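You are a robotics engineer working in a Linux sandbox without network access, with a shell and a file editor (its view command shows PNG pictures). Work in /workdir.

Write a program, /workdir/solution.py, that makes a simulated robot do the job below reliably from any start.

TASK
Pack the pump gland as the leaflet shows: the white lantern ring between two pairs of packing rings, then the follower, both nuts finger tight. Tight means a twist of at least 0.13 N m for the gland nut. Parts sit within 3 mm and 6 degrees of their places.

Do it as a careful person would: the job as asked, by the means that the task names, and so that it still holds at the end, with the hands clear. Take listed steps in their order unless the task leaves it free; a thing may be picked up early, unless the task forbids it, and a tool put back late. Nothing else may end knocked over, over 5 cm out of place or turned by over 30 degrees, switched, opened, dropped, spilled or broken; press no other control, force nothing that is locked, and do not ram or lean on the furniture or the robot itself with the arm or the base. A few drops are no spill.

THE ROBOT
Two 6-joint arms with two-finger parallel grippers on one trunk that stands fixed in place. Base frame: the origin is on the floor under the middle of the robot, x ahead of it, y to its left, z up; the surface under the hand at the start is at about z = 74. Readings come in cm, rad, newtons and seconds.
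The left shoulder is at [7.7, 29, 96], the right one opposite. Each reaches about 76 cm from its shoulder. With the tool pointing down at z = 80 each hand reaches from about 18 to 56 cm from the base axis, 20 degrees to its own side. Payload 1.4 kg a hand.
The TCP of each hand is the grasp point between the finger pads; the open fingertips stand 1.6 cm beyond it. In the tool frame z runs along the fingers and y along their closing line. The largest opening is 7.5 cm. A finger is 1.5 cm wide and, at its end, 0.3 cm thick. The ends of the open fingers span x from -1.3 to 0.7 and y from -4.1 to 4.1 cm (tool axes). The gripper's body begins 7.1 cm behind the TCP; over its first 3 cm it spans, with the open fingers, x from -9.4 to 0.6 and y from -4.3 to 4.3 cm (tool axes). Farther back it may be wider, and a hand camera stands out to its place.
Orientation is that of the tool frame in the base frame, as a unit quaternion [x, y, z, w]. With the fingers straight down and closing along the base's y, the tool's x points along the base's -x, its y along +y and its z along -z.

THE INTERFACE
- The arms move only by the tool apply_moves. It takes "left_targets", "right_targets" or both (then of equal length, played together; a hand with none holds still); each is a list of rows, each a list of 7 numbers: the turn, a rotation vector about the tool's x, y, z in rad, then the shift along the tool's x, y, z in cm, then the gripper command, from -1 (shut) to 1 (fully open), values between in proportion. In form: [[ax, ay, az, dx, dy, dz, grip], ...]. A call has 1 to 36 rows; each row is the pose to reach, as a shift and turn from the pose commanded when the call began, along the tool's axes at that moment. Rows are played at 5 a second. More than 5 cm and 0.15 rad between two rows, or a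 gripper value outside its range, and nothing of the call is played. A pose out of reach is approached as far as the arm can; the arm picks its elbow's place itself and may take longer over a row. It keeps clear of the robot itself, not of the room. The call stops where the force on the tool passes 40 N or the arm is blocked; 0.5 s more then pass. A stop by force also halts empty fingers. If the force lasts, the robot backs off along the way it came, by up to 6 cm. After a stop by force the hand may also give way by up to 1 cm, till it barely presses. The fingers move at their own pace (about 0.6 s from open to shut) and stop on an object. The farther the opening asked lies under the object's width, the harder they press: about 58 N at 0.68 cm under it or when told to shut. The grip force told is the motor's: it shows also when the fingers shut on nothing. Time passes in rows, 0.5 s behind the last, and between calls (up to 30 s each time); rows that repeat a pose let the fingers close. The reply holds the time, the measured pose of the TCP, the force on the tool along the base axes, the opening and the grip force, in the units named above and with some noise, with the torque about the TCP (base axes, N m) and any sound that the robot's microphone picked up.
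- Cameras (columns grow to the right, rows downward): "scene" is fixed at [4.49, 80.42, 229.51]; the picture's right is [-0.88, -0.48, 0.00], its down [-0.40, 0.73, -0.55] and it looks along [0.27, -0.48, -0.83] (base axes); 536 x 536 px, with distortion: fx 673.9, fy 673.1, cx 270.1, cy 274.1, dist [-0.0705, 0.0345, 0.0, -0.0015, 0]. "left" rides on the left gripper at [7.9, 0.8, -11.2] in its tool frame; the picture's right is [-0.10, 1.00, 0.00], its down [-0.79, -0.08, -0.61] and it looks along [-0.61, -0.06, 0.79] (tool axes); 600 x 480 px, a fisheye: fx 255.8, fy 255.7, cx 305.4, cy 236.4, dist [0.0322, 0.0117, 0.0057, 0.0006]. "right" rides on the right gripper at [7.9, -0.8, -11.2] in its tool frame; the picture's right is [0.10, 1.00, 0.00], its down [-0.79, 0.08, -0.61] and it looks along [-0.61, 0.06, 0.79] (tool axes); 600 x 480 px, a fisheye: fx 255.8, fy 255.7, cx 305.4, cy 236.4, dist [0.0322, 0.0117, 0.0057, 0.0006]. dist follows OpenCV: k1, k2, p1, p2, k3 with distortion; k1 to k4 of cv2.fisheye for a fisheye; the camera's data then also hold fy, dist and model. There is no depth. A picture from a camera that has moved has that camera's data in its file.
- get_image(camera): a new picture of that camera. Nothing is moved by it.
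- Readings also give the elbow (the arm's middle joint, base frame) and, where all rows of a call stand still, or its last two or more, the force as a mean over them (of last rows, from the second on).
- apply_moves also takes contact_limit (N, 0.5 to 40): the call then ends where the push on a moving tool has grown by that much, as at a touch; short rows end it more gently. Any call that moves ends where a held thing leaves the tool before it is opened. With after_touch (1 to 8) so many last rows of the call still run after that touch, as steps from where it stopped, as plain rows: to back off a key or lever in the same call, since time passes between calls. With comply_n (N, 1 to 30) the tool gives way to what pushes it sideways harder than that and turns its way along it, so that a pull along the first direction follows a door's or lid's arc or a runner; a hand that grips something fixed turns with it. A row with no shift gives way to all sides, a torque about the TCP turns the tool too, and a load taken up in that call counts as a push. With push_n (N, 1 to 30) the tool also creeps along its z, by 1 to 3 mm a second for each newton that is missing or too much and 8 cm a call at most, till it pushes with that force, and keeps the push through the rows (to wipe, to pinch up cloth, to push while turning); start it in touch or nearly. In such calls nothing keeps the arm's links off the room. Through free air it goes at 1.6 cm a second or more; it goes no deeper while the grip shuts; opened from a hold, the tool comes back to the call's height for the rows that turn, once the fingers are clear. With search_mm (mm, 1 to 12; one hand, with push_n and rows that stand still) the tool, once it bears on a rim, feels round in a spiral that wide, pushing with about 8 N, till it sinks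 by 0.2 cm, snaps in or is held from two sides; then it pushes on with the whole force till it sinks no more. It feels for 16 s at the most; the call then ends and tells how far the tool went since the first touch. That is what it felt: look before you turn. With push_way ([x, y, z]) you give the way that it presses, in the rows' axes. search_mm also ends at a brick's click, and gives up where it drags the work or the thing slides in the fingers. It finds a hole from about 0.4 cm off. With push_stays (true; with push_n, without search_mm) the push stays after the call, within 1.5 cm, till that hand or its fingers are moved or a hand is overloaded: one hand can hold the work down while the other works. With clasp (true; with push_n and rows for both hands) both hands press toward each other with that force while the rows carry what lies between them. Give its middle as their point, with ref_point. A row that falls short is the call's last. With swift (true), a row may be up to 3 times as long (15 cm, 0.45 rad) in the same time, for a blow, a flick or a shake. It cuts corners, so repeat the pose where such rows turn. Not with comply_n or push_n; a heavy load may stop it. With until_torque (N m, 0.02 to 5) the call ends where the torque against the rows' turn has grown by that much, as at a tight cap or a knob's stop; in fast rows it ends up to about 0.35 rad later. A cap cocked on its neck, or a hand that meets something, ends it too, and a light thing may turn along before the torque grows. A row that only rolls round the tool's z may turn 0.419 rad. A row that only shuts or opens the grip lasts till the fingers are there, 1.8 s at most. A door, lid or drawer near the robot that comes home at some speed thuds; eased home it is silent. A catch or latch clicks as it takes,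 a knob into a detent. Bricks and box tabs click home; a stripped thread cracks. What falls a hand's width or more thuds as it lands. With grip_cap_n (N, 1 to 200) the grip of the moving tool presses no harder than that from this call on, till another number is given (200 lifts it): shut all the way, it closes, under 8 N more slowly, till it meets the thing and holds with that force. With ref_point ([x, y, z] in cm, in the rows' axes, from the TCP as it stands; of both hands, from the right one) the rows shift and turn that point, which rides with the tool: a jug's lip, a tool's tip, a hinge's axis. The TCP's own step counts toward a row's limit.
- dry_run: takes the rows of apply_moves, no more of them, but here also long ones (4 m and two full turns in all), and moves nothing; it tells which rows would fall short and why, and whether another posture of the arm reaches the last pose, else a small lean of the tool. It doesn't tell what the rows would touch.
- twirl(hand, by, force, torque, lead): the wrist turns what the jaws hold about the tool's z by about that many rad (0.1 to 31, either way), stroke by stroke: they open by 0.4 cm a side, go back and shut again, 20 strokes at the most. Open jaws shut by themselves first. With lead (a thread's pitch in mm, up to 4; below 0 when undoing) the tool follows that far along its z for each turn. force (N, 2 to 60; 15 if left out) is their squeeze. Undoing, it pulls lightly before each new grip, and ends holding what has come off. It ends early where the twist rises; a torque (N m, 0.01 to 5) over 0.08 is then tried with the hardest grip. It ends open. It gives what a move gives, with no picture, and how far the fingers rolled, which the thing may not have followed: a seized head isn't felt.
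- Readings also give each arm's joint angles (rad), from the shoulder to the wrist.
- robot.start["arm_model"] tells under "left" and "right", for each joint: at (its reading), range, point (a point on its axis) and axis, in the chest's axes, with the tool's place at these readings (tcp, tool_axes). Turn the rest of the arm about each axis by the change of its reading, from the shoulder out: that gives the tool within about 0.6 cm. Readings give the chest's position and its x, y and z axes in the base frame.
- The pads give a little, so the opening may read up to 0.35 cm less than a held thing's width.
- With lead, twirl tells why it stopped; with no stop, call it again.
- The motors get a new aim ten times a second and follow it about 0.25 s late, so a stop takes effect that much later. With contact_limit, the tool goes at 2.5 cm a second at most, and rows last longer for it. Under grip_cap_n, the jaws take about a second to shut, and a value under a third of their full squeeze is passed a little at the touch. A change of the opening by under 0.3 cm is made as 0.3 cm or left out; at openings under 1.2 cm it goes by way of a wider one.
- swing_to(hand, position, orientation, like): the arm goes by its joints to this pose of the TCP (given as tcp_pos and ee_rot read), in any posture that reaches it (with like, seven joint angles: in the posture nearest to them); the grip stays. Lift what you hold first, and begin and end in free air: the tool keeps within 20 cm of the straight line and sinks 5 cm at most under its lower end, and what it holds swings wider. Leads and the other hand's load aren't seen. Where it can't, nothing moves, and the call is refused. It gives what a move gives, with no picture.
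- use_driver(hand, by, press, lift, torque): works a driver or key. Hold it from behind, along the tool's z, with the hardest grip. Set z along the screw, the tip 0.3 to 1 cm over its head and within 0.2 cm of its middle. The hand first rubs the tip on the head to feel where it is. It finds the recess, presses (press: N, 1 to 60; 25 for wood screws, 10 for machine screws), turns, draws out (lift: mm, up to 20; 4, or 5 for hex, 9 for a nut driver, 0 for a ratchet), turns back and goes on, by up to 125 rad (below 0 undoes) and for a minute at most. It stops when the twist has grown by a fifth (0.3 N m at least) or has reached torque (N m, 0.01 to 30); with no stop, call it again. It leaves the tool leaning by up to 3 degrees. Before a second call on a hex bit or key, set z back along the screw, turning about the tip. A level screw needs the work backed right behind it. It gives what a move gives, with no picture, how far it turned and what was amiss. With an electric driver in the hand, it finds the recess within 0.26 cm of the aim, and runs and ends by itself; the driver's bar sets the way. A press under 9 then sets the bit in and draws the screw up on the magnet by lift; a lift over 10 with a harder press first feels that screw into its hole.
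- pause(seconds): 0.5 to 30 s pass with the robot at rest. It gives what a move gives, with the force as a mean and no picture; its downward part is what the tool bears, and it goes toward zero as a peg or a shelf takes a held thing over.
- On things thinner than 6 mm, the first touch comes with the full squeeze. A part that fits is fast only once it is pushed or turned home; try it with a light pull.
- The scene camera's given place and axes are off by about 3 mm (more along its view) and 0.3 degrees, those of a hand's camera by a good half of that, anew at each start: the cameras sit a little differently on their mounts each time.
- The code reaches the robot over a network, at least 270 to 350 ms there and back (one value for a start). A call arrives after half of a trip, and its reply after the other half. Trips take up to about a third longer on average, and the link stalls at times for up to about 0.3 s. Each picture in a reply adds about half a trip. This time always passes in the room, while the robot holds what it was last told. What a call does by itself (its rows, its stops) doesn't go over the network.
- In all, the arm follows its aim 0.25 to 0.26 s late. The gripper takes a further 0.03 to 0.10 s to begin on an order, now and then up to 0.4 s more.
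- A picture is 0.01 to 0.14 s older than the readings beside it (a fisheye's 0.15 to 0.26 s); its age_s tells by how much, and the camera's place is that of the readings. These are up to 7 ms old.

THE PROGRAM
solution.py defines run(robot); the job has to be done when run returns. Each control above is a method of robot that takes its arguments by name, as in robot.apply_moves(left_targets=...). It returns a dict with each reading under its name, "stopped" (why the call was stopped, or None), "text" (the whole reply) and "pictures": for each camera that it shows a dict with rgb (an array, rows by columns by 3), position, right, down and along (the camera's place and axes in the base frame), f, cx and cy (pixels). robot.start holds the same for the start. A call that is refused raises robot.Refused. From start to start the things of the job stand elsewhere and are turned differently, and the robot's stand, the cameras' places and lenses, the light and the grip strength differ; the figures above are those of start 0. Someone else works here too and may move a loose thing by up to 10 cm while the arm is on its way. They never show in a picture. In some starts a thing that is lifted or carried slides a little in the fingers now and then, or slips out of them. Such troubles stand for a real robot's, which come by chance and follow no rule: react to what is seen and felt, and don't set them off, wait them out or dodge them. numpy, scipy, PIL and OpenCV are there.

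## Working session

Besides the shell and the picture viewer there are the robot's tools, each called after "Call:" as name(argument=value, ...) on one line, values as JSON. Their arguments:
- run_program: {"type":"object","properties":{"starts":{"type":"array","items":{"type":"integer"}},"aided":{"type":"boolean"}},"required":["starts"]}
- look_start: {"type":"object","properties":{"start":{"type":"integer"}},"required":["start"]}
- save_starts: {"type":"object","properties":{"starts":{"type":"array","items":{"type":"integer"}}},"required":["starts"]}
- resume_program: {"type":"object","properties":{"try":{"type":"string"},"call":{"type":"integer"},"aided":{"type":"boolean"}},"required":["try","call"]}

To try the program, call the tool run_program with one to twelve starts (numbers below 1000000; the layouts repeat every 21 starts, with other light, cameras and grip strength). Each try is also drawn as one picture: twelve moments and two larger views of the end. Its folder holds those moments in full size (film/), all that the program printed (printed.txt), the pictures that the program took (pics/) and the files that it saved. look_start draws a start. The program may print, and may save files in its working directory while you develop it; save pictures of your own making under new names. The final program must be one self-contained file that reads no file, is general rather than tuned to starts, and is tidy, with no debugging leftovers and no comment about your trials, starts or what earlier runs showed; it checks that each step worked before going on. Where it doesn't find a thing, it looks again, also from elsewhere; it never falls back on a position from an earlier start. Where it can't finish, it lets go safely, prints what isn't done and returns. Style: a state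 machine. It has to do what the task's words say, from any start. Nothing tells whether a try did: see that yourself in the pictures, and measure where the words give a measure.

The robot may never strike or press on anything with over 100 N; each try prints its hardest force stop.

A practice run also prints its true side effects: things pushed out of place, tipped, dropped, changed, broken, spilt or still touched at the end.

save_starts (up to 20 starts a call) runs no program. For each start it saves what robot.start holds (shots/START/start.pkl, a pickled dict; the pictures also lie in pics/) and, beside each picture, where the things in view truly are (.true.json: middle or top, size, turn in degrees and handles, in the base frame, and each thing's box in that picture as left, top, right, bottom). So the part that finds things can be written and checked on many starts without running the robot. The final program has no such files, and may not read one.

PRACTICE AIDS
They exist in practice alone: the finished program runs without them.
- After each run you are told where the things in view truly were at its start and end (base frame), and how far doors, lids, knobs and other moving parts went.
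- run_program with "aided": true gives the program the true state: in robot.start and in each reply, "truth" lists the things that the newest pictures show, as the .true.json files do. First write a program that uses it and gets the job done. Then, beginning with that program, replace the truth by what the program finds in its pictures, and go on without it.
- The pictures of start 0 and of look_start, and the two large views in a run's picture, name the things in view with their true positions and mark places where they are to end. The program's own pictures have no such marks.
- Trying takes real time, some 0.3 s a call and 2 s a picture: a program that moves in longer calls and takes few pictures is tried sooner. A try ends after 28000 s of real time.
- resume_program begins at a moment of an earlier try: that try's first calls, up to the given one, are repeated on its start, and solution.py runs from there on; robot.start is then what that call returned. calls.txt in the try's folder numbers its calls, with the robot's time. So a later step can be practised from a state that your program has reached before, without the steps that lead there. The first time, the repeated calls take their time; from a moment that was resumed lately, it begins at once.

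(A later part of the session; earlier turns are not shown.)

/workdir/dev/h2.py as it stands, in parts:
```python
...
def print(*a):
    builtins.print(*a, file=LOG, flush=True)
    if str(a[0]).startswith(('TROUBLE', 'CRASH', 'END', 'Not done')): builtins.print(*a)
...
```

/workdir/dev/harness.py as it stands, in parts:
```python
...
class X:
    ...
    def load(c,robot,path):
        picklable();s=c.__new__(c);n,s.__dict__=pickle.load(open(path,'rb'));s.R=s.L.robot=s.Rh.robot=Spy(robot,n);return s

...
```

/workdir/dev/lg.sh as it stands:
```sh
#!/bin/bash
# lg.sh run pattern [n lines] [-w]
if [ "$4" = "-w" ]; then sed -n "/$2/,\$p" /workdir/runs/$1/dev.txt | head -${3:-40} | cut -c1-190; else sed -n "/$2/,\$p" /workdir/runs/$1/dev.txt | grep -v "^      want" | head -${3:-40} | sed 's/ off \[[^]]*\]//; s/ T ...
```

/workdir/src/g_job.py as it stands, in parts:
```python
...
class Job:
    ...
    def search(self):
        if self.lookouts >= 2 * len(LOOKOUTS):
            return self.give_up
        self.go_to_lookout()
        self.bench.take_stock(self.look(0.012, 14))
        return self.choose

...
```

```bash
cd /workdir; dev/lg.sh 020_start33 "== choose done 3" 75 -w | cut -c1-175 | sed 's/lag.*//'
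```

```text
== choose done 3 call 111 t 191
== approach done 3 call 111 t 191
   #112 t194 r rows 7 F [-1.3, -0.7, -3.7] T [0.03, -0.08, 0.0] w 5.8 0.0  
      want [0, -93, -132, 225, 0, 0] miss [0, -4, 6, 3, 0, 0] trail [2, -35, -22, 22, 2, 2] 
   #113 t198 r rows 16 F [4.5, -0.2, 2.1] T [-0.1, -0.04, -0.09] w 5.8 0.1  
      want [-845, -575, 177, 1012, -26, -101] miss [-7, 17, 1, 0, -7, -1] trail [-10, -17, 18, 22, -22, -11] 
   #114 t202 l rows 17 F [-0.9, 1.0, 1.7] T [-0.01, 0.16, -0.1] w 6.19 0.2  
      want [527, 431, 35, -1096, 73, 164] miss [-3, -22, 20, -54, 0, 0] trail [4, -17, 53, -83, 8, 11] 
   @115 pump 0.85/152 jump [ 0.23 -0.15  0.19] off [  9 -11  -2 -53  -3 -29] corner [-1.29 35.27 14.73]
== descend done 3 call 115 t 202 left packing ring cost 7.9 at [56.58 24.04 74.21] head 0 lean 42 open 6.2 seat -40
   #116 t206 l rows 7 F [-4.6, 1.6, 0.2] T [0.01, 0.03, -0.04] w 6.19 0.0  
      want [13, 33, -56, -22, 10, 15] miss [3, -18, 22, -29, 4, -1] trail [7, -25, 34, -57, 11, 9] 
   #117 t208 l rows 7 F [1.1, 0.9, 3.3] T [-0.05, 0.13, -0.08] w 6.19 0.0  
      want [3, 209, 203, -437, 4, -1] miss [-3, 17, 1, -44, 3, -1] trail [4, 1, 33, -73, 12, 0] 
   @118 pump 0.75/68 jump [-0.07  0.05 -0.05] off [  9 -11   0 -53  -2 -31] corner [-0.06 34.45  3.64]
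      part 0.93/97 [ 0.92 34.48  0.19] tilt [-0.5 -0.1] yaw 2.6 inhand [ 2.24 -0.02  4.86] TRUE [55.0, 24.3, 74.5] -96.0 0
   #119 t211 l rows 7 F [0.6, -0.6, 2.7] T [-0.06, 0.12, -0.09] w 6.19 0.1  
      want [-1, 89, 6, -122, 2, 2] miss [5, 14, -10, -42, 0, 2] trail [-7, 8, 23, -71, 12, 0] 
   @120 pump 0.88/40 jump [0. 0. 0.] off [  9 -11   0 -53  -2 -31] corner [-0.33 34.82  0.56]
      part 0.89/85 [ 0.88 34.39  0.09] tilt [-0.5 -0.3] yaw 2.5 inhand [ 0.13 -0.48  2.72] TRUE [55.0, 24.3, 74.5] -96.0 0
   #121 t213 l rows 7 F [-7.0, 3.3, 6.2] T [-0.07, 0.09, -0.13] w 6.16 0.1  
      want [5, 23, 0, -67, -3, 8] miss [5, 13, 2, -65, -3, 7] trail [10, 16, 2, -93, -10, 17] 
   #122 t216 l rows 7 F [-11.2, 4.8, 9.3] T [-0.24, -0.12, -0.27] w 6.16 0.1  
      want [5, 13, 0, -61, -3, 7] miss [5, 11, 1, -63, -3, 7] trail [14, 23, 1, -92, -12, 23] 
   #123 t218 l rows 7 F [-8.7, 4.6, 10.3] T [-0.28, -0.02, -0.25] w 6.16 0.1  
      want [5, 11, 0, -61, -3, 7] miss [5, 11, 2, -63, -3, 7] trail [19, 31, 2, -92, -15, 29] 
   @124 pump 0.78/40 jump [0. 0. 0.] off [  9 -11   0 -53  -2 -31] corner [-0.43 34.82  0.11]
      part 0.85/81 [ 0.94 34.41  0.07] tilt [-0.4 -0.3] yaw 2.5 inhand [-0.28 -0.48  2.49] TRUE [55.0, 24.3, 74.5] -96.0 0
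   #125 t221 l rows 7 F [-13.9, 5.5, 13.4] T [-0.37, -0.16, -0.33] w 6.13 0.0  
      want [5, 13, 0, -64, -3, 7] miss [5, 13, 2, -65, -3, 7] trail [20, 44, 2, -94, -19, 32] 
   #126 t223 l rows 7 F [-14.1, 5.8, 17.5] T [-0.44, -0.11, -0.35] w 6.13 0.0  
      want [5, 13, 0, -62, -3, 7] miss [5, 11, 2, -66, -3, 7] trail [20, 54, 2, -95, -23, 32] 
   #127 t225 l rows 7 F [-15.3, 6.5, 17.7] T [-0.47, -0.17, -0.37] w 6.13 0.0  
      want [5, 12, 0, -63, -3, 7] miss [5, 12, 1, -66, -3, 7] trail [20, 57, 1, -95, -27, 32] 
   @128 pump 0.75/40 jump [0. 0. 0.] off [  9 -11   0 -53  -2 -31] corner [-0.46 34.82  0.06]
      part 0.89/81 [ 0.94 34.41  0.01] tilt [-0.3 -0.3] yaw 2.4 inhand [-0.29 -0.48  2.5 ] TRUE [55.0, 24.3, 74.5] -96.0 0
   #129 t228 l rows 7 F [-13.2, 4.9, 17.5] T [-0.45, -0.15, -0.29] w 6.13 0.1  
      want [5, 13, 0, -65, -3, 7] miss [5, 13, 0, -65, -3, 7] trail [20, 59, 0, -94, -30, 32] 
   #130 t230 l rows 7 F [-15.8, 5.2, 18.9] T [-0.46, -0.18, -0.34] w 6.13 0.1  
      want [5, 13, 0, -65, -3, 7] miss [5, 13, 2, -67, -3, 5] trail [20, 59, 2, -96, -33, 30] 
   #131 t232 l rows 7 F [-12.6, 5.2, 18.0] T [-0.47, -0.11, -0.34] w 6.13 0.1  
      want [5, 14, 0, -64, -3, 5] miss [5, 14, 0, -66, -3, 5] trail [20, 58, 0, -95, -33, 30] 
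   @132 pump 0.88/40 jump [0. 0. 0.] off [  9 -11   0 -53  -2 -31] corner [-0.46 34.81  0.08]
      part 0.88/81 [ 0.95 34.4   0.02] tilt [-0.3 -0.3] yaw 2.4 inhand [-0.29 -0.48  2.52] TRUE [55.0, 24.3, 74.5] -96.0 0
   #133 t235 l rows 7 F [-13.2, 5.5, 17.3] T [-0.42, -0.14, -0.35] w 6.13 0.0  
      want [5, 14, 0, -66, -3, 7] miss [5, 14, 2, -67, -3, 7] trail [20, 58, 2, -96, -34, 32] 
   #134 t237 l rows 7 F [-14.1, 4.9, 17.3] T [-0.45, -0.16, -0.33] w 6.13 0.1  
      want [5, 14, 0, -64, -3, 7] miss [5, 12, 0, -66, -3, 7] trail [20, 57, 0, -94, -34, 32] 
   #135 t240 l rows 7 F [-13.3, 5.9, 17.2] T [-0.4, -0.07, -0.31] w 6.13 0.1  
      want [5, 12, 0, -65, -3, 7] miss [5, 12, 3, -70, -3, 7] trail [20, 58, 3, -99, -34, 32] 
TROUBLE descend 3 135 the fingers don't get round the packing ring
== recover done 3 call 135 t 240
   #136 t242 l rows 10 F [-0.3, 1.4, -3.1] T [0.05, -0.14, -0.02] w 6.19 0.0  
      want [0, -302, -210, 512, 0, 0] miss [0, -33, -4, 4, -4, 0] trail [1, -79, 18, -21, -6, 2] 
   @137 pump 0.82/136 jump [ 0.11 -0.05 -0.13] off [  9  -5  -4 -54  -2 -29] corner [-0.64 34.86 13.7 ]
== choose done 3 call 137 t 242
== approach done 3 call 137 t 242
   #138 t246 l rows 6 F [-1.3, 0.3, -2.1] T [-0.04, -0.08, 0.01] w 6.19 0.0  
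      want [0, -20, -45, 65, 0, 0] miss [0, -20, 11, -9, 0, 0] trail [2, -65, 33, -31, 0, 1] 
   #139 t249 l rows 13 F [-7.4, 3.1, 0.5] T [0.0, -0.11, 0.1] w 6.19 0.1  
      want [248, 525, -883, 232, -12, -15] miss [-4, -95, 84, -33, 17, 4] trail [11, -49, 112, -61, -12, -21] 
   @140 pump 0.81/193 jump [0.24 0.18 0.09] off [ 23 -40  74 -93  10 -26] corner [ 9.21 17.05 12.59]
== descend done 3 call 140 t 249 left packing ring cost 9.8 at [64.11  6.45 74.04] head -15 lean 42 open 6.2 seat -40
   #141 t252 l rows 6 F [5.4, -1.7, -0.4] T [0.1, 0.11, -0.02] w 6.19 0.0  
      want [0, -53, 0, 32, 0, -1] miss [0, -157, 304, -158, 0, -1] trail [4, -203, 304, -187, -2, -1] 
   #142 t255 l rows 7 F [-2.2, 0.7, -2.2] T [-0.03, 0.03, -0.12] w 6.19 0.0  
      want [0, -185, 361, -200, 15, 14] miss [0, -86, 96, -82, 14, -9] trail [2, -132, 122, -111, 25, 15] 
   #143 t257 l rows 8 F [-1.6, 0.6, 3.2] T [-0.05, 0.16, 0.0] w 6.19 0.1  
      want [0, 17, 392, -481, 14, -9] miss [0, -49, 16, -44, 2, -1] trail [-2, -14, 50, -73, 23, -24] 
   @144 pump 0.47/118 jump [0. 0. 0.] off [ 23 -40  74 -93  10 -26] corner [ 7.53 17.86  0.33]
      part 0.90/87 [ 8.64 17.38 -0.07] tilt [-0.3 -0.3] yaw 2.7 inhand [ 0.05 -0.23  2.64] TRUE [63.1, 7.4, 74.5] -80.0 0
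   #145 t260 l rows 6 F [6.5, -1.9, 2.6] T [-0.16, 0.13, -0.13] w 6.19 0.0  
      want [2, -21, 76, -133, 3, 0] miss [-3, -7, 24, -65, 3, 0] trail [9, -52, 56, -94, 24, -4] 
   @146 pump 0.37/128 jump [0. 0. 0.] off [ 23 -40  74 -93  10 -26] corner [ 7.6  17.5   0.13]
      part 0.86/83 [ 8.71 17.29  0.08] tilt [-0.5 -0.3] yaw 2.5 inhand [-0.09  0.03  2.36] TRUE [63.1, 7.4, 74.5] -80.0 0
```

```bash
cd /workdir; awk '/^   #/{l=$0; h=$3; next} /want/{ if (h=="l") {sub(/lag.*/,""); sub(/ F .*/,"",l); print l, $0}} /TROUBLE|== descend/' runs/020_start33/dev.txt | sed 's/  */ /g' | head -50 | cut -c1-150; python - <<'E'
import pickle
L=pickle.load(open('/workdir/runs/020_start33/log.pkl','rb'))
import collections
c=collections.Counter()
for n,name,kw,rep in L:
    for l in rep['text'].split('\n'):
        if not l.startswith(('t:', 'left_', 'right_', 'chest', 'truth')): 
            if c[l[:50]]<2: print(n,l[:300])
            c[l[:50]]+=1
E
```

```text
 #1 t3 l rows 11 want [-942, -292, 330, -125, -11, -577] miss [0, 3, -2, -8, -4, -2] trail [-9, -24, 18, -25, -21, -17] 
 #5 t14 l rows 15 want [951, 461, -367, -340, 91, 322] miss [-3, -4, -2, 0, 4, -3] trail [6, 23, -22, -23, 20, 12] 
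 #7 t20 l rows 8 want [-110, -243, 688, -787, -159, -294] miss [-4, -5, -3, -1, -4, -1] trail [-13, -30, 16, -24, -24, -17] 
== descend done 0 call 8 t 20 left packing ring cost 6.9 at [44.03 11.98 74.14] head -30 lean 42 open 6.2 seat -40
 #9 t24 l rows 7 want [4, 3, -6, -8, 8, 7] miss [-2, -4, 3, 4, -2, 2] trail [5, 19, -18, -19, 16, 14] 
 #10 t26 l rows 7 want [-2, 304, 198, -499, -2, 2] miss [6, -2, -3, -7, 7, 2] trail [-4, 18, 11, -27, -15, 0] 
 #12 t28 l rows 6 want [8, 96, 0, -108, 9, 3] miss [-2, 5, 0, -5, 0, 1] trail [4, 24, 0, -30, 16, 14] 
 #14 t31 l rows 5 want [-3, 18, 0, -19, 2, -5] miss [1, -2, 0, 2, 0, 2] trail [-5, 20, 0, -25, 16, -15] 
 #15 t32 l rows 4 want [0, -2, 0, 2, -4, 3] miss [0, -1, 0, 2, -2, -2] trail [-3, 1, 0, 19, -19, 11] 
 #19 t38 l rows 9 want [0, -413, -206, 619, 0, 0] miss [0, 1, -11, 7, 0, 0] trail [2, -27, -30, 25, 0, 2] 
 #20 t41 l rows 12 want [269, 841, -1262, 412, 52, 70] miss [-4, 19, 4, -6, 3, -1] trail [0, -8, 17, -32, 19, 11] 
 #22 t44 l rows 5 want [-20, 139, -231, 154, 2, -6] miss [2, 18, 13, 10, -2, 1] trail [-4, 38, -13, 33, 16, -14] 
 #24 t47 l rows 8 want [6, 33, 0, 10, -10, 6] miss [6, 7, -7, 1, 1, 6] trail [8, 38, -7, 29, -17, 16] 
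 #25 t48 l rows 4 want [6, 5, 0, -7, 0, 6] miss [4, -21, 26, -18, 0, 4] trail [9, 13, 26, -46, -2, 18] 
 #26 t50 l rows 5 want [4, -9, 0, 2, 2, 3] miss [0, -12, 42, -31, 2, -2] trail [8, -38, 42, -3, 18, 14] 
 #28 t52 l rows 4 want [0, 5, 0, -5, 8, -6] miss [0, -6, 19, -10, 4, 1] trail [2, 20, 19, -38, 20, -14] 
 #29 t54 l rows 4 want [0, 3, 0, 4, 4, 0] miss [0, -11, 28, -12, 4, 2] trail [2, 10, 28, 6, 23, 2] 
 #30 t56 l rows 4 want [0, 2, 0, 8, 4, 2] miss [0, -14, 30, -9, -3, 2] trail [0, -1, 30, 0, 20, 18] 
 #32 t60 l rows 18 want [0, 34, 0, 0, 0, 0] miss [0, 31, -45, 40, 0, 0] trail [0, 34, -45, 12, 23, 0] 
 #34 t63 l rows 6 want [0, 84, -89, 43, -1, 3] miss [0, 42, -25, 12, -1, -3] trail [-2, 46, -39, 15, 2, 14] 
 #38 t68 l rows 7 want [0, -92, 0, 57, 0, 0] miss [0, 25, 39, -2, 0, 0] trail [0, -13, 39, 1, 1, 1] 
 #39 t71 l rows 13 want [-398, -742, 1427, -649, 22, 15] miss [-5, -9, 8, -1, -4, -5] trail [-9, -36, 26, -30, 16, 12] 
== descend done 1 call 40 t 71 left packing ring cost 7.8 at [54.12 16.39 74.11] head -15 lean 42 open 6.2 seat -40
 #41 t75 l rows 7 want [-8, -14, 6, 10, 2, -5] miss [1, -2, -8, 11, 2, -3] trail [-7, -35, 15, -18, 20, -17] 
 #42 t77 l rows 8 want [1, 236, 173, -408, 2, -3] miss [-1, 18, 5, -8, 0, 3] trail [7, 22, 20, -30, 19, -12] 
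 #44 t80 l rows 7 want [-5, 94, 8, -82, -2, 7] miss [-1, 10, -7, 9, -2, -1] trail [-7, 24, 12, -18, -20, 12] 
 #46 t82 l rows 5 want [2, 21, 0, -17, -1, 3] miss [-1, 2, 0, -7, -1, 3] trail [6, 22, 0, -28, -3, 15] 
 #47 t84 l rows 4 want [0, 2, 0, -8, 2, 2] miss [0, 1, 1, -1, -1, 2] trail [2, 23, 1, -26, 18, 2] 
 #51 t90 l rows 9 want [0, -321, -188, 509, 0, 0] miss [0, 0, -4, 17, 0, 0] trail [0, -35, -21, 19, 2, 0] 
 #52 t93 l rows 12 want [398, 602, -979, 383, -27, -28] miss [-5, 40, 2, -1, 8, 4] trail [2, 7, 16, -27, -11, -9] 
 #54 t97 l rows 12 want [-3, 68, 0, -11, 6, 6] miss [0, 10, -6, 3, 0, 1] trail [-7, 32, -6, -22, 18, 15] 
 #55 t99 l rows 4 want [0, 9, 0, -8, -3, 2] miss [0, -1, 4, -4, -2, 2] trail [-2, 27, 4, -27, -14, 1] 
 #57 t101 l rows 4 want [2, 0, 0, -4, -5, 2] miss [2, 3, 2, -1, -4, 2] trail [6, 3, 2, -26, -17, 17] 
 #58 t102 l rows 4 want [2, 4, 0, 1, -4, 2] miss [2, 2, 1, -1, 0, 2] trail [8, 28, 1, -2, -16, 19] 
 #59 t104 l rows 4 want [2, 3, 0, 0, 0, 3] miss [1, -2, 0, 0, 0, -6] trail [8, 25, 0, 0, -2, 12] 
 #61 t106 l rows 4 want [-1, -1, 0, 2, -1, -7] miss [-1, -1, 2, 1, -1, -7] trail [-9, 0, 2, 13, -2, -17] 
 #62 t108 l rows 4 want [-1, 0, 0, 3, -1, -7] miss [2, -2, 3, 1, -1, 4] trail [-6, -2, 3, 12, 0, -10] 
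 #63 t109 l rows 4 want [1, -1, 0, 3, -3, 5] miss [0, 3, -6, 3, -1, -1] trail [8, 4, -6, 14, -16, 11] 
 #65 t114 l rows 17 want [0, 29, 0, 0, 0, 0] miss [0, -3, 6, 3, -2, 0] trail [0, 23, 6, -23, 16, 2] 
 #67 t116 l rows 6 want [1, -14, 118, -131, 4, -3] miss [-1, 4, 7, -16, 4, -3] trail [7, -29, 23, -42, 21, -14] 
 #71 t121 l rows 6 want [0, -18, -229, 247, 0, 0] miss [0, -175, 284, -163, 2, 0] trail [5, -151, 264, -149, 6, 0] 
 #72 t124 l rows 12 want [-280, -593, 1052, -515, -59, -86] miss [5, -59, 17, -56, 9, -9] trail [-2, -93, 33, -82, -6, -20] 
== descend done 2 call 73 t 124 left lantern ring cost 8.5 at [57.05 7.19 73.98] head -30 lean 42 open 6.2 seat -40
 #74 t128 l rows 6 want [0, -47, -130, 178, 0, 0] miss [0, -52, 55, -32, 0, 0] trail [0, -95, 45, -29, -2, 0] 
 #75 t130 l rows 7 want [-1, -60, 137, -260, -3, -4] miss [3, -51, 45, -48, 2, -2] trail [0, -95, 72, -77, -7, -20] 
 #76 t132 l rows 8 want [3, 140, 238, -431, 2, -2] miss [-1, -17, 4, -44, 2, -2] trail [7, -2, 35, -73, 20, -21] 
TROUBLE descend 2 77 the lantern ring isn't where it should be
 #78 t136 l rows 10 want [0, -209, -216, 425, 0, 0] miss [0, -54, 40, -20, 0, 0] trail [3, -100, 41, -27, 3, 0] 
 #80 t142 l rows 18 want [-834, -755, 501, 848, 72, -4] miss [-34, -31, 42, -11, -33, -15] trail [-36, -77, 76, -28, -14, -41] 
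== descend done 2 call 82 t 148 right lantern ring cost 9.2 at [55.37 8.58 73.9 ] head 45 lean 42 open 6.2 seat 22
1 left joints allow a turn about the tool's z of: [2.094, -2.269]
2 right joints allow a turn about the tool's z of: [2.094, -2.094]
3 taken
4 right joints allow a turn about the tool's z of: [2.269, -2.094]
5 left joints allow a turn about the tool's z of: [2.443, -1.745]
6 taken
7 left joints allow a turn about the tool's z of: [1.92, -2.094]
14 left joints allow a turn about the tool's z of: [1.92, -2.094]
69 left hand out of reach, approached as far as the arm can: row 1 (row 1: the arm can't take that pose from this posture; short by 0.0 cm and 0.052 rad)
71 left hand out of reach, approached as far as the arm can: row 4 (row 4: the arm is stretched; short by 1.1 cm and 0.0 rad)
71 left joints allow a turn about the tool's z of: [0.349, -0.349]
164 left joints allow a turn about the tool's z of: [0.698, -0.175]
165 stops so far: 1
165 stopped in row 12 (left hand): the arm was blocked; the commanded pose is now the measured one
166 stops so far: 1
266 left joints allow a turn about the tool's z of: [3.491, -0.698]
268 left joints allow a turn about the tool's z of: [3.491, -0.698]
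```

```bash
cd /workdir; python - <<'E'
import pickle,glob,numpy as np
np.set_printoptions(precision=2,suppress=True,linewidth=200)
L=pickle.load(open('/workdir/runs/020_start33/log.pkl','rb'))
for n,name,kw,rep in L:
    if n in (20,22,24,32,34,36,38,52,54,65,67,69,71,72) : print(n,np.array(rep['left_joint angles']),rep['left_tcp_pos'])
for r in sorted(glob.glob('/workdir/runs/0[12]*/log.pkl')):
    if r[14:17]<'014': continue
    L=pickle.load(open(r,'rb'))
    print(r[14:-8],[(n,l[:5],l[l.index('(')+1:-1].split(':')[1][1:]) for n,name,kw,rep in L for l in rep['text'].split('\n') if 'out of reach' in l][:5], 'min elbow',[min(rep[h+'_joint angles'][3] for *_,rep in L) for h in('left','right')])
E
grep -E "^   @(21|23|53|56|66|68|70) " runs/020_start33/dev.txt | cut -c1-140; sed -n '/== drop_ring done 1/,/== approach done 2/p' runs/020_start33/dev.txt | cut -c1-200
```

```text
20 [0.69 0.99 0.   0.82 0.63 1.56 0.03] [52.93, -9.58, 89.51]
22 [0.67 1.11 0.   0.58 0.78 1.56 0.02] [54.94, -8.57, 89.59]
24 [0.67 1.13 0.   0.58 0.79 1.55 0.02] [54.1, -8.84, 87.75]
32 [0.68 1.21 0.   0.48 0.83 1.56 0.02] [54.36, -9.04, 86.41]
34 [0.68 1.25 0.   0.42 0.86 1.56 0.03] [54.35, -9.19, 85.83]
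36 [0.68 1.29 0.   0.34 0.89 1.56 0.03] [54.61, -9.34, 85.74]
38 [0.68 1.17 0.   0.3  0.95 1.56 0.03] [54.63, -9.37, 93.55]
52 [0.68 0.99 0.   0.75 0.67 1.55 0.01] [53.93, -9.26, 91.33]
54 [0.67 1.05 0.   0.76 0.66 1.57 0.02] [54.24, -8.55, 87.87]
65 [0.68 1.09 0.   0.74 0.65 1.56 0.03] [53.96, -8.9, 85.74]
67 [0.68 1.07 0.   0.85 0.54 1.56 0.02] [53.97, -9.03, 83.98]
69 [0.68 1.08 0.   0.85 0.54 1.56 0.02] [54.0, -8.96, 83.93]
71 [0.67 1.24 0.   0.34 0.95 1.55 0.02] [54.08, -8.8, 88.51]
72 [ 0.39  0.7   0.    1.37  0.49  1.49 -0.05] [54.43, 9.01, 87.11]
   @21 pump 0.83/311 WIDE jump [-1.04 -0.44 -0.64] off [ 25 -36  66 -79   4 -19] corner [-1.27 -0.74 14.51]
   @23 pump 0.83/304 jump [ 0.1   0.48 -0.02] off [ 18 -50  92 -87   4 -20] corner [ 0.61  0.25 14.6 ]
   @53 pump 0.84/299 jump [ 0.05  0.17 -0.01] off [ 23 -41  75 -84   5 -21] corner [-0.12 -0.23 16.41]
   @56 pump 0.81/295 jump [ 0.08  0.2  -0.04] off [ 20 -47  87 -91   5 -20] corner [-0.02  0.27 12.4 ]
   @66 pump 0.78/288 jump [-0.03 -0.04  0.08] off [  23  -54  102 -104    7  -21] corner [-0.23  0.17 10.73]
   @68 pump 0.73/262 jump [ 0.16  0.01 -0.18] off [  22  -46   93 -104    8  -22] corner [-0.16  0.11  8.91]
   @70 pump 0.77/292 jump [ 0.   -0.    0.08] off [  22  -46   91 -101    9  -23] corner [-0.15  0.1   8.9 ]
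== drop_ring done 1 call 66 t 114
   #67 t116 l rows 6 F [7.4, -5.5, 0.1] T [0.0, 0.17, 0.0] w 4.28 26.0  
      want [1, -14, 118, -131, 4, -3] miss [-1, 4, 7, -16, 4, -3] trail [7, -29, 23, -42, 21, -14] lag [[-7, -35, -20, -26, -16, -12], [8, 26, 16, 14, 18, 12]]
   @68 pump 0.73/262 jump [ 0.16  0.01 -0.18] off [  22  -46   93 -104    8  -22] corner [-0.16  0.11  8.91]
   #69 t119 l rows 2 F [0.3, -0.5, -0.4] T [0.01, -0.01, 0.0] w 5.8 0.0  left hand out of reach, approached as far as the arm can: row 1 (row 1: the arm can't take that pose from this posture; short b
== check_ring done 1 call 69 t 119
   @70 pump 0.77/292 jump [ 0.   -0.    0.08] off [  22  -46   91 -101    9  -23] corner [-0.15  0.1   8.9 ]
      MOUTH 1.00/30 [('p', 76.9), ('p', 77.9)]
== choose done 2 call 70 t 119
== approach done 2 call 70 t 119Traceback (most recent call last):
  File "<stdin>", line 9, in <module>
  File "<stdin>", line 9, in <genexpr>
KeyError: 'left_joint angles'
```

```bash
cd /workdir; cat > dev/stats.py <<'E'
import pickle,glob,sys,re,numpy as np
for d in sorted(sum([glob.glob('/workdir/runs/'+p) for p in sys.argv[1:]],[])):
    try: L={n:rep for n,name,kw,rep in pickle.load(open(d+'/log.pkl','rb'))}
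    except Exception: continue
    lines=open(d+'/dev.txt').read().split('\n'); out=[]; plan=None; S=[]
    for l in lines:
        m=re.match(r'== (\w+) done (\d) call (\d+)',l)
        if m: S.append([m[1],int(m[2]),int(m[3]),l,''])
        if l.startswith('TROUBLE') and S: S[-1][4]='!'
    for a,b in zip(S,S[1:]):
        if a[0]=='descend':
            m=re.search(r't \d+ (\w)\w+ .*lean (\d+)',a[3]); h={'l':'left','r':'right'}[m[1]]; out.append('| %d%s%s d%d%s'%(a[1],m[1],m[2],b[2]-a[2],a[4]))
        if a[0]=='align':
            e=[L[n][h+'_joint angles'][3] for n in range(a[2]+1,b[2]+1) if n in L and h+'_joint angles' in L[n]]
            out.append('a%d%s e%.2f'%(b[2]-a[2],a[4],e[-1] if e else 0))
        elif a[4] and a[0]!='descend': out.append(a[0]+'!')
        elif a[0] in('tamp_ring','set_down','search'): out.append(a[0])
    print(d[14:],' '.join(out)[:900])
    o=[(n,l[:1],l[l.index('(')+1:-1].split(':')[1][9:]) for n,rep in L.items() for l in rep['text'].split('\n') if 'out of reach' in l]
    if o: print('    REACH',o[:4])
E
python dev/stats.py '01[345]_*' '020_*'
```

```text
013_start1 
013_start19 | 0r35 d7 a10 e1.61 | 1r35 d9 a8 e1.61 | 2r35 d8 a9 e1.61 | 3r35 d9 a9 e1.62 | 4r49 d8 a10 e2.00 | 5r35 d5
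013_start3 | 0l42 d5 a12 e0.83 | 1r35 d7 a10 e1.51 | 2l42 d8 a14 e0.77 | 3l42 d13 a12 e0.79 | 4l49 d11 a8 e1.18 | 5r42 d5
013_start6 | 0l42 d9 a8 e0.83 | 1l42 d9 a14 e0.83
014_start1 | 0l42 d7 a14 e0.87 thread_shaft!
014_start19 | 0r35 d9 a10 e1.60 | 1r35 d3! | 1r35 d5 a9 e1.59 | 2r35 d9 a8 e1.64 | 3r35 d8 a5 e1.60 | 4r49 d8 a5 e1.98 drop_ring! a6 e1.94 drop_ring! a4 e1.95 drop_ring! set_down | 4r35 d9 a10 e1.61 | 5r35 d9 a8 e0.77 | 6r35 d3!
014_start3 | 0l42 d9 a8 e0.82 thread_shaft!
014_start6 | 0l42 d9 a10 e0.80 thread_shaft!
015_start1 | 0l42 d8 a11 e0.84 | 1l42 d8 a10 e0.89 | 2l42 d3! | 2l42 d5 a10 e0.86 | 3r35 d8 a11 e1.41 | 4l42 d9 a11 e0.93 | 5r35 d5 a25 e1.08 | 6r42 d8 a7 e0.85
015_start19 | 0r35 d3! | 0r35 d9 a11 e1.59 | 1r35 d7 a7 e1.61 | 2r35 d9 a7 e1.60 | 3r35 d5 a11 e1.61 | 4r49 d8 a7 e2.00 | 5r35 d5 a25 e0.79 | 6r35 d5 a5 e1.02
015_start3 | 0l42 d9 a9 e0.83 | 1r35 d7 a10 e1.50 | 2l42 d9 a29 e0.80 | 3l42 d5 a11 e0.79 | 4l49 d7 a9 e1.18 | 5r49 d3! search search search search search search search search search search search search search search search search search
015_start6 | 0l42 d9 a16 e0.81 | 1l42 d9 a9 e0.81 | 2l42 d9 a9 e0.83 thread_shaft! a6 e0.79 | 3l42 d9 a15 e0.84 | 4l42 d3! | 4l42 d9 a21 e0.92 | 5r49 d13 a5! e1.56 a3! e1.57 a3! e1.55
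020_start24 | 0l42 d9 a19 e0.82 | 1r35 d8 a13 e1.52 | 2l42 d7 a11 e0.78 | 3l42 d9 a15 e0.78 | 4l49 d7 a9 e1.14 | 5r42 d8 a32! e1.38 a32! e1.41 a32! e1.39 set_down | 5r35 d8 a32! e1.21 a32! e1.24 a19 e1.23 | 6r35 d9 a19 e0.81 | 7r42 d9 a10 e1.32
020_start27 | 0l42 d5 a15 e0.79 | 1l42 d5 a13 e0.92 | 2l42 d9 a9 e0.88 | 3l42 d9 a9 e0.89 | 4l42 d9 a16 e0.87 | 5r49 d5 grasp!
020_start31 | 0l42 d7 a9 e0.89 | 1l42 d9 a17 e0.83 | 2l42 d7 a11 e0.84 | 3l42 d9 a10 e0.81 | 4l42 d9 a11 e0.87 | 5r28 d9 a13 e0.58 thread_shaft! a27 e0.64 thread_shaft! a26 e0.64 thread_shaft! set_down | 5r35 d5 a15 e1.07 | 6r35 d13 a19 e0.51 | 7r35 d8 a6 e1.07
020_start33 | 0l42 d8 a13 e0.44 | 1l42 d8 a14 e0.75 | 2l42 d4! | 2r42 d9 a12 e1.67 | 3l42 d20! | 3l42 d21! approach! | 3l42 d20! | 3l49 d20! | 3l49 d20! | 3l42 d20! | 3l42 d20!
    REACH [(69, 'l', "can't take that pose from this posture; short by 0.0 cm and 0.052 rad"), (71, 'l', 'is stretched; short by 1.1 cm and 0.0 rad'), (164, 'l', 'is stretched; short by 1.0 cm and 0.0 rad'), (214, 'l', 'is stretched; short by 3.3 cm and 0.07 rad')]
```

```bash
cd /workdir && wc -l src/*.py dev/h2.py && cat src/d_hand.py
```

```text
  114 src/a_geom.py
  223 src/b_fit.py
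  144 src/b_models.py
   53 src/c_kin.py
  204 src/d_hand.py
   91 src/e_see.py
  137 src/f_plan.py
  509 src/g_job.py
  121 dev/h2.py
 1596 total


# -------------------------------------------------------------------- a hand

FRICTION = np.array([9, 27, 20, 17, 17, 15]) * 1e-3     # how far each joint trails its command
BACKLASH = np.array([4, 0, 0, 0, 2.5, 2.5]) * 1e-3      # play between motor and link, either way
DEAD_BAND = np.array([0.7, 2, 3, 1.3, 1.3, 2]) * 1e-3       # steps too small to try
SAG = 1.6e-4                                            # how far a joint yields for each N cm of load
STIR = 0.012


class Trouble(Exception):
    """A step that went wrong."""


class Hand:
    """One arm: its readings, its command, and how the true arm differs from both."""

    def __init__(self, robot, name):
        self.robot, self.name = robot, name
        start = robot.start
        chest = frame(start["chest position"], Rotation.from_matrix(np.array(start["chest axes"]).T).as_rotvec())
        self.chain = Chain(start["arm_model"][name], chest)
        self.shoulder = self.chain.points[0]
        self.mount = inverse(self.chain.tool) @ View(start["pictures"][name]).pose
        self.offset, self.slack, self.offsets_seen = np.zeros(6), np.zeros(6), []
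        self.lag, self.load = np.array([-FRICTION, FRICTION]), 0.0
        self.motors = self.chain.home
        self.note(start)
        self.aim, self.command = self.chain.tool, self.motors
        self.wanted = self.asked = FULL_OPENING

    @property
    def angles(self):
        return self.motors + self.offset + self.slack

    @property
    def pose(self):
        return self.chain.forward(self.angles)[0]

    @property
    def heading(self):
        return wrap(yaw_of(self.pose) - np.pi)

    def note(self, reply):
        self.opening, self.twist = reply[self.name + "_gripper_width"], reply[self.name + "_wrist_torque"][2]
        motors = np.array(reply[self.name + "_joint angles"])[JOINTS]
        self.slack = np.clip(self.slack - (motors - self.motors), -BACKLASH, BACKLASH)
        self.motors = motors

    def solve(self, pose, seed=None):
        angles, miss = self.chain.solve(pose, self.angles if seed is None else seed)
        if miss > 0.3:
            raise Trouble(f"the {self.name} hand can't reach {np.round(pose[:3, 3])}")
        return angles

    def sag(self, angles):
        return SAG * self.load * self.chain.forward(angles)[1][2]

    def commands(self, path):
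        """Joint commands that lead along a path in spite of friction, backlash and load."""
        at, command, way, rows = self.angles, self.motors, np.zeros(6), []
        for goal in path:
            moving = np.abs(goal - at) > DEAD_BAND
            way = np.where(moving, np.sign(goal - at), way)
            ahead = goal - self.offset + way * BACKLASH + np.where(way > 0, self.lag[1], self.lag[0])
            at, command = np.where(moving, goal, at), np.where(moving, ahead, command)
            rows.append(np.clip(command + self.sag(goal), self.chain.low, self.chain.high))
        return rows, way

    def play(self, commands, **options):
        """Sets the fingers, then sends joint commands as rows of tool poses; gives the reason of a stop."""
        poses, last = [self.aim] * (self.wanted != self.asked), self.command
        for command in commands:
            step = inverse(self.chain.forward(last)[0]) @ self.chain.forward(command)[0]
            count = int(max(np.linalg.norm(step[:3, 3]) / 4.5, np.linalg.norm(turn_of(step)) / 0.135)) + 1
            poses += [self.chain.forward(last + (command - last) * (i + 1) / count)[0] for i in range(count)]
            last = command
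        self.asked, grip = self.wanted, 2 * self.wanted / FULL_OPENING - 1
        for first in range(0, len(poses), 36):
            chunk = poses[first:first + 36]
            steps = [inverse(self.aim) @ pose for pose in chunk]
            rows = [[*map(float, turn_of(step)), *map(float, step[:3, 3]), float(grip)] for step in steps]
            reply = self.robot.apply_moves(**{self.name + "_targets": rows}, **options)
            self.note(reply)
            self.aim, self.command = chunk[-1], last
            if reply["stopped"]:
                self.aim, self.command, self.asked = self.chain.forward(self.motors)[0], self.motors, None
                return reply["stopped"]
        return None

    def follow(self, waypoints, pace=1.0, free=True, **options):
        """Goes through joint waypoints; in free air it also learns how far the joints trail."""
        path, last = [], self.angles
        for goal in waypoints:
            if path and np.abs(goal - last).max() < 1e-4:
                continue
            step = inverse(self.chain.forward(last)[0]) @ self.chain.forward(goal)[0]
            count = int(max(np.linalg.norm(step[:3, 3]) / 4, np.linalg.norm(turn_of(step)) / 0.12) / pace) + 1
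            path += [last + (goal - last) * (i + 1) / count for i in range(count)]
            before, last = path[-2] if len(path) > 1 else last, goal
        path[-1:] = [before + (last - before) * share for share in (0.6, 0.9, 1.0, 1.0)]
        commands, way = self.commands(path)
        began = self.motors
        stopped = self.play(commands, **options)
        if stopped:
            raise Trouble(f"the {self.name} arm was stopped: {stopped}")
        if free:
            self.learn_lag(way, self.motors - began)

    def learn_lag(self, way, moved):
        """A joint that has moved shows its lag; one that sticks shows that its lag is larger still."""
        trail = self.command - self.sag(self.angles) - self.motors
        for joint in np.flatnonzero(way):
            side = int(way[joint] > 0)
            excess = np.clip(trail[joint] - self.lag[side, joint], -0.015, 0.015)
            if way[joint] * moved[joint] > 0.001:
                self.lag[side, joint] += 0.7 * excess
            elif way[joint] * excess > 0:
                self.lag[side, joint] += excess
        self.lag = np.clip(self.lag, -1.7 * FRICTION, 1.7 * FRICTION)

    def move(self, *poses, **options):
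        waypoints = []
        for pose in poses:
            waypoints.append(self.solve(pose, waypoints[-1] if waypoints else None))
        self.follow(waypoints, **options)

    def slopes(self, point):
        """The Jacobian of a point that rides with the tool."""
        tool, jacobian = self.chain.forward(self.angles)
        jacobian[:3] += np.cross(jacobian[3:].T, point - tool[:3, 3]).T
        return jacobian

    def dip(self, point, depth):
        """Lowers a point with the shoulder alone, which strays least, and then stirs it with the wrist."""
        shoulder, _, nod, sway = np.eye(6)[SHOULDER:SHOULDER + 4]
        low = self.angles - shoulder * depth / self.slopes(point)[2, SHOULDER]
        self.follow([low + STIR * way for way in (0, nod, -nod, sway - nod, nod - sway, 0)], pace=0.1, free=False)

    def dip_end(self, point, height):
        """Where a dip brings the point at that height."""
        way = self.slopes(point)[:3, SHOULDER]
        return point + way * (height - point[2]) / way[2]

    def nudge(self, point, *steps, **options):
        """Small steps (shift, turn) of a point that rides with the tool. The elbow, which sticks, is left out."""
        weights = np.array([30, 30, 10, 15, 15, 60])
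        system = np.r_[self.slopes(point) * weights[:, None], np.diag([30, 15, 1e5, 5, 5, 5])]
        goals = [np.r_[weights * np.r_[step, np.zeros(6 - len(step))], np.zeros(6)] for step in steps]
        self.follow([self.angles + np.linalg.lstsq(system, goal, rcond=None)[0] for goal in goals], pace=0.12, **options)

    def home_in(self, point, shift, turn=(0, 0, 0)):
        """Nudges in free air until the motors' readings show that the shift is made."""
        riding, goal = carry(inverse(self.pose), point), frame(turn=turn) @ self.pose
        for _ in range(3):
            at = carry(self.pose, riding)
            self.nudge(at, np.r_[point + shift - at, turn_of(goal @ inverse(self.pose))])
            miss = point + shift - carry(self.pose, riding)
            if np.linalg.norm(miss[:2]) < 0.06 and abs(miss[2]) < 0.2:
                return

    def open_to(self, opening, **options):
        self.wanted = opening
        stopped = self.play([self.command], **options)
        if stopped:
            raise Trouble(f"the {self.name} fingers were stopped: {stopped}")

    def picture(self):
        """A new picture from this hand, with the fingers blocked out."""
        view = View(self.robot.get_image(camera=self.name)["pictures"][self.name])
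        self.block_fingers(view)
        view.eye = self.pose @ self.mount
        return view

    def block_fingers(self, view):
        for block in hand_blocks(self.opening):
            edges = (block[:, None, None] + np.linspace(0, 1, 5)[:, None] * (block[None, :, None] - block[:, None, None]))
            view.cover(view.blocked, carry(inverse(self.mount), edges.reshape(-1, 3)))

    def calibrate(self, view):
        """Finds how the camera sits on the hand from the fingertips in its picture."""
        tips, guess = fingertips(self.opening), inverse(self.mount)
        tool, share = fit_shape(view, tips, guess, [0.2, 0.2, 0.2, 0.003, 0.003, 0.003],
                                start=search_shape(view, tips, guess, 8))
        if share > 0.5:
            self.mount = inverse(tool)

    def doubt_about(self, pose, joint_doubt):
        """The covariance, in its own frame, of a fixed thing's pose as this hand knows it."""
        jacobian = self.slopes(pose[:3, 3])
        spread = np.r_[pose[:3, :3].T @ jacobian[:3], pose[:3, :3].T @ jacobian[3:]] * joint_doubt
        return spread @ spread.T + np.diag(np.square([0.08] * 3 + [0.001] * 3))

    def believe(self, pose, angles=None):
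        """Takes the pose as the tool's true one, now or when the arm was thought to have these angles."""
        angles = self.angles if angles is None else angles
        self.offset = self.offset + self.chain.solve(pose, angles, 0)[0] - angles
        self.offsets_seen.insert(0, (angles, self.offset))

    def expect(self, angles):
        """Takes up the joint offsets that were seen in the posture most like this one."""
        if self.offsets_seen:
            self.offset = min(self.offsets_seen, key=lambda seen: np.linalg.norm(seen[0] - angles))[1]
```

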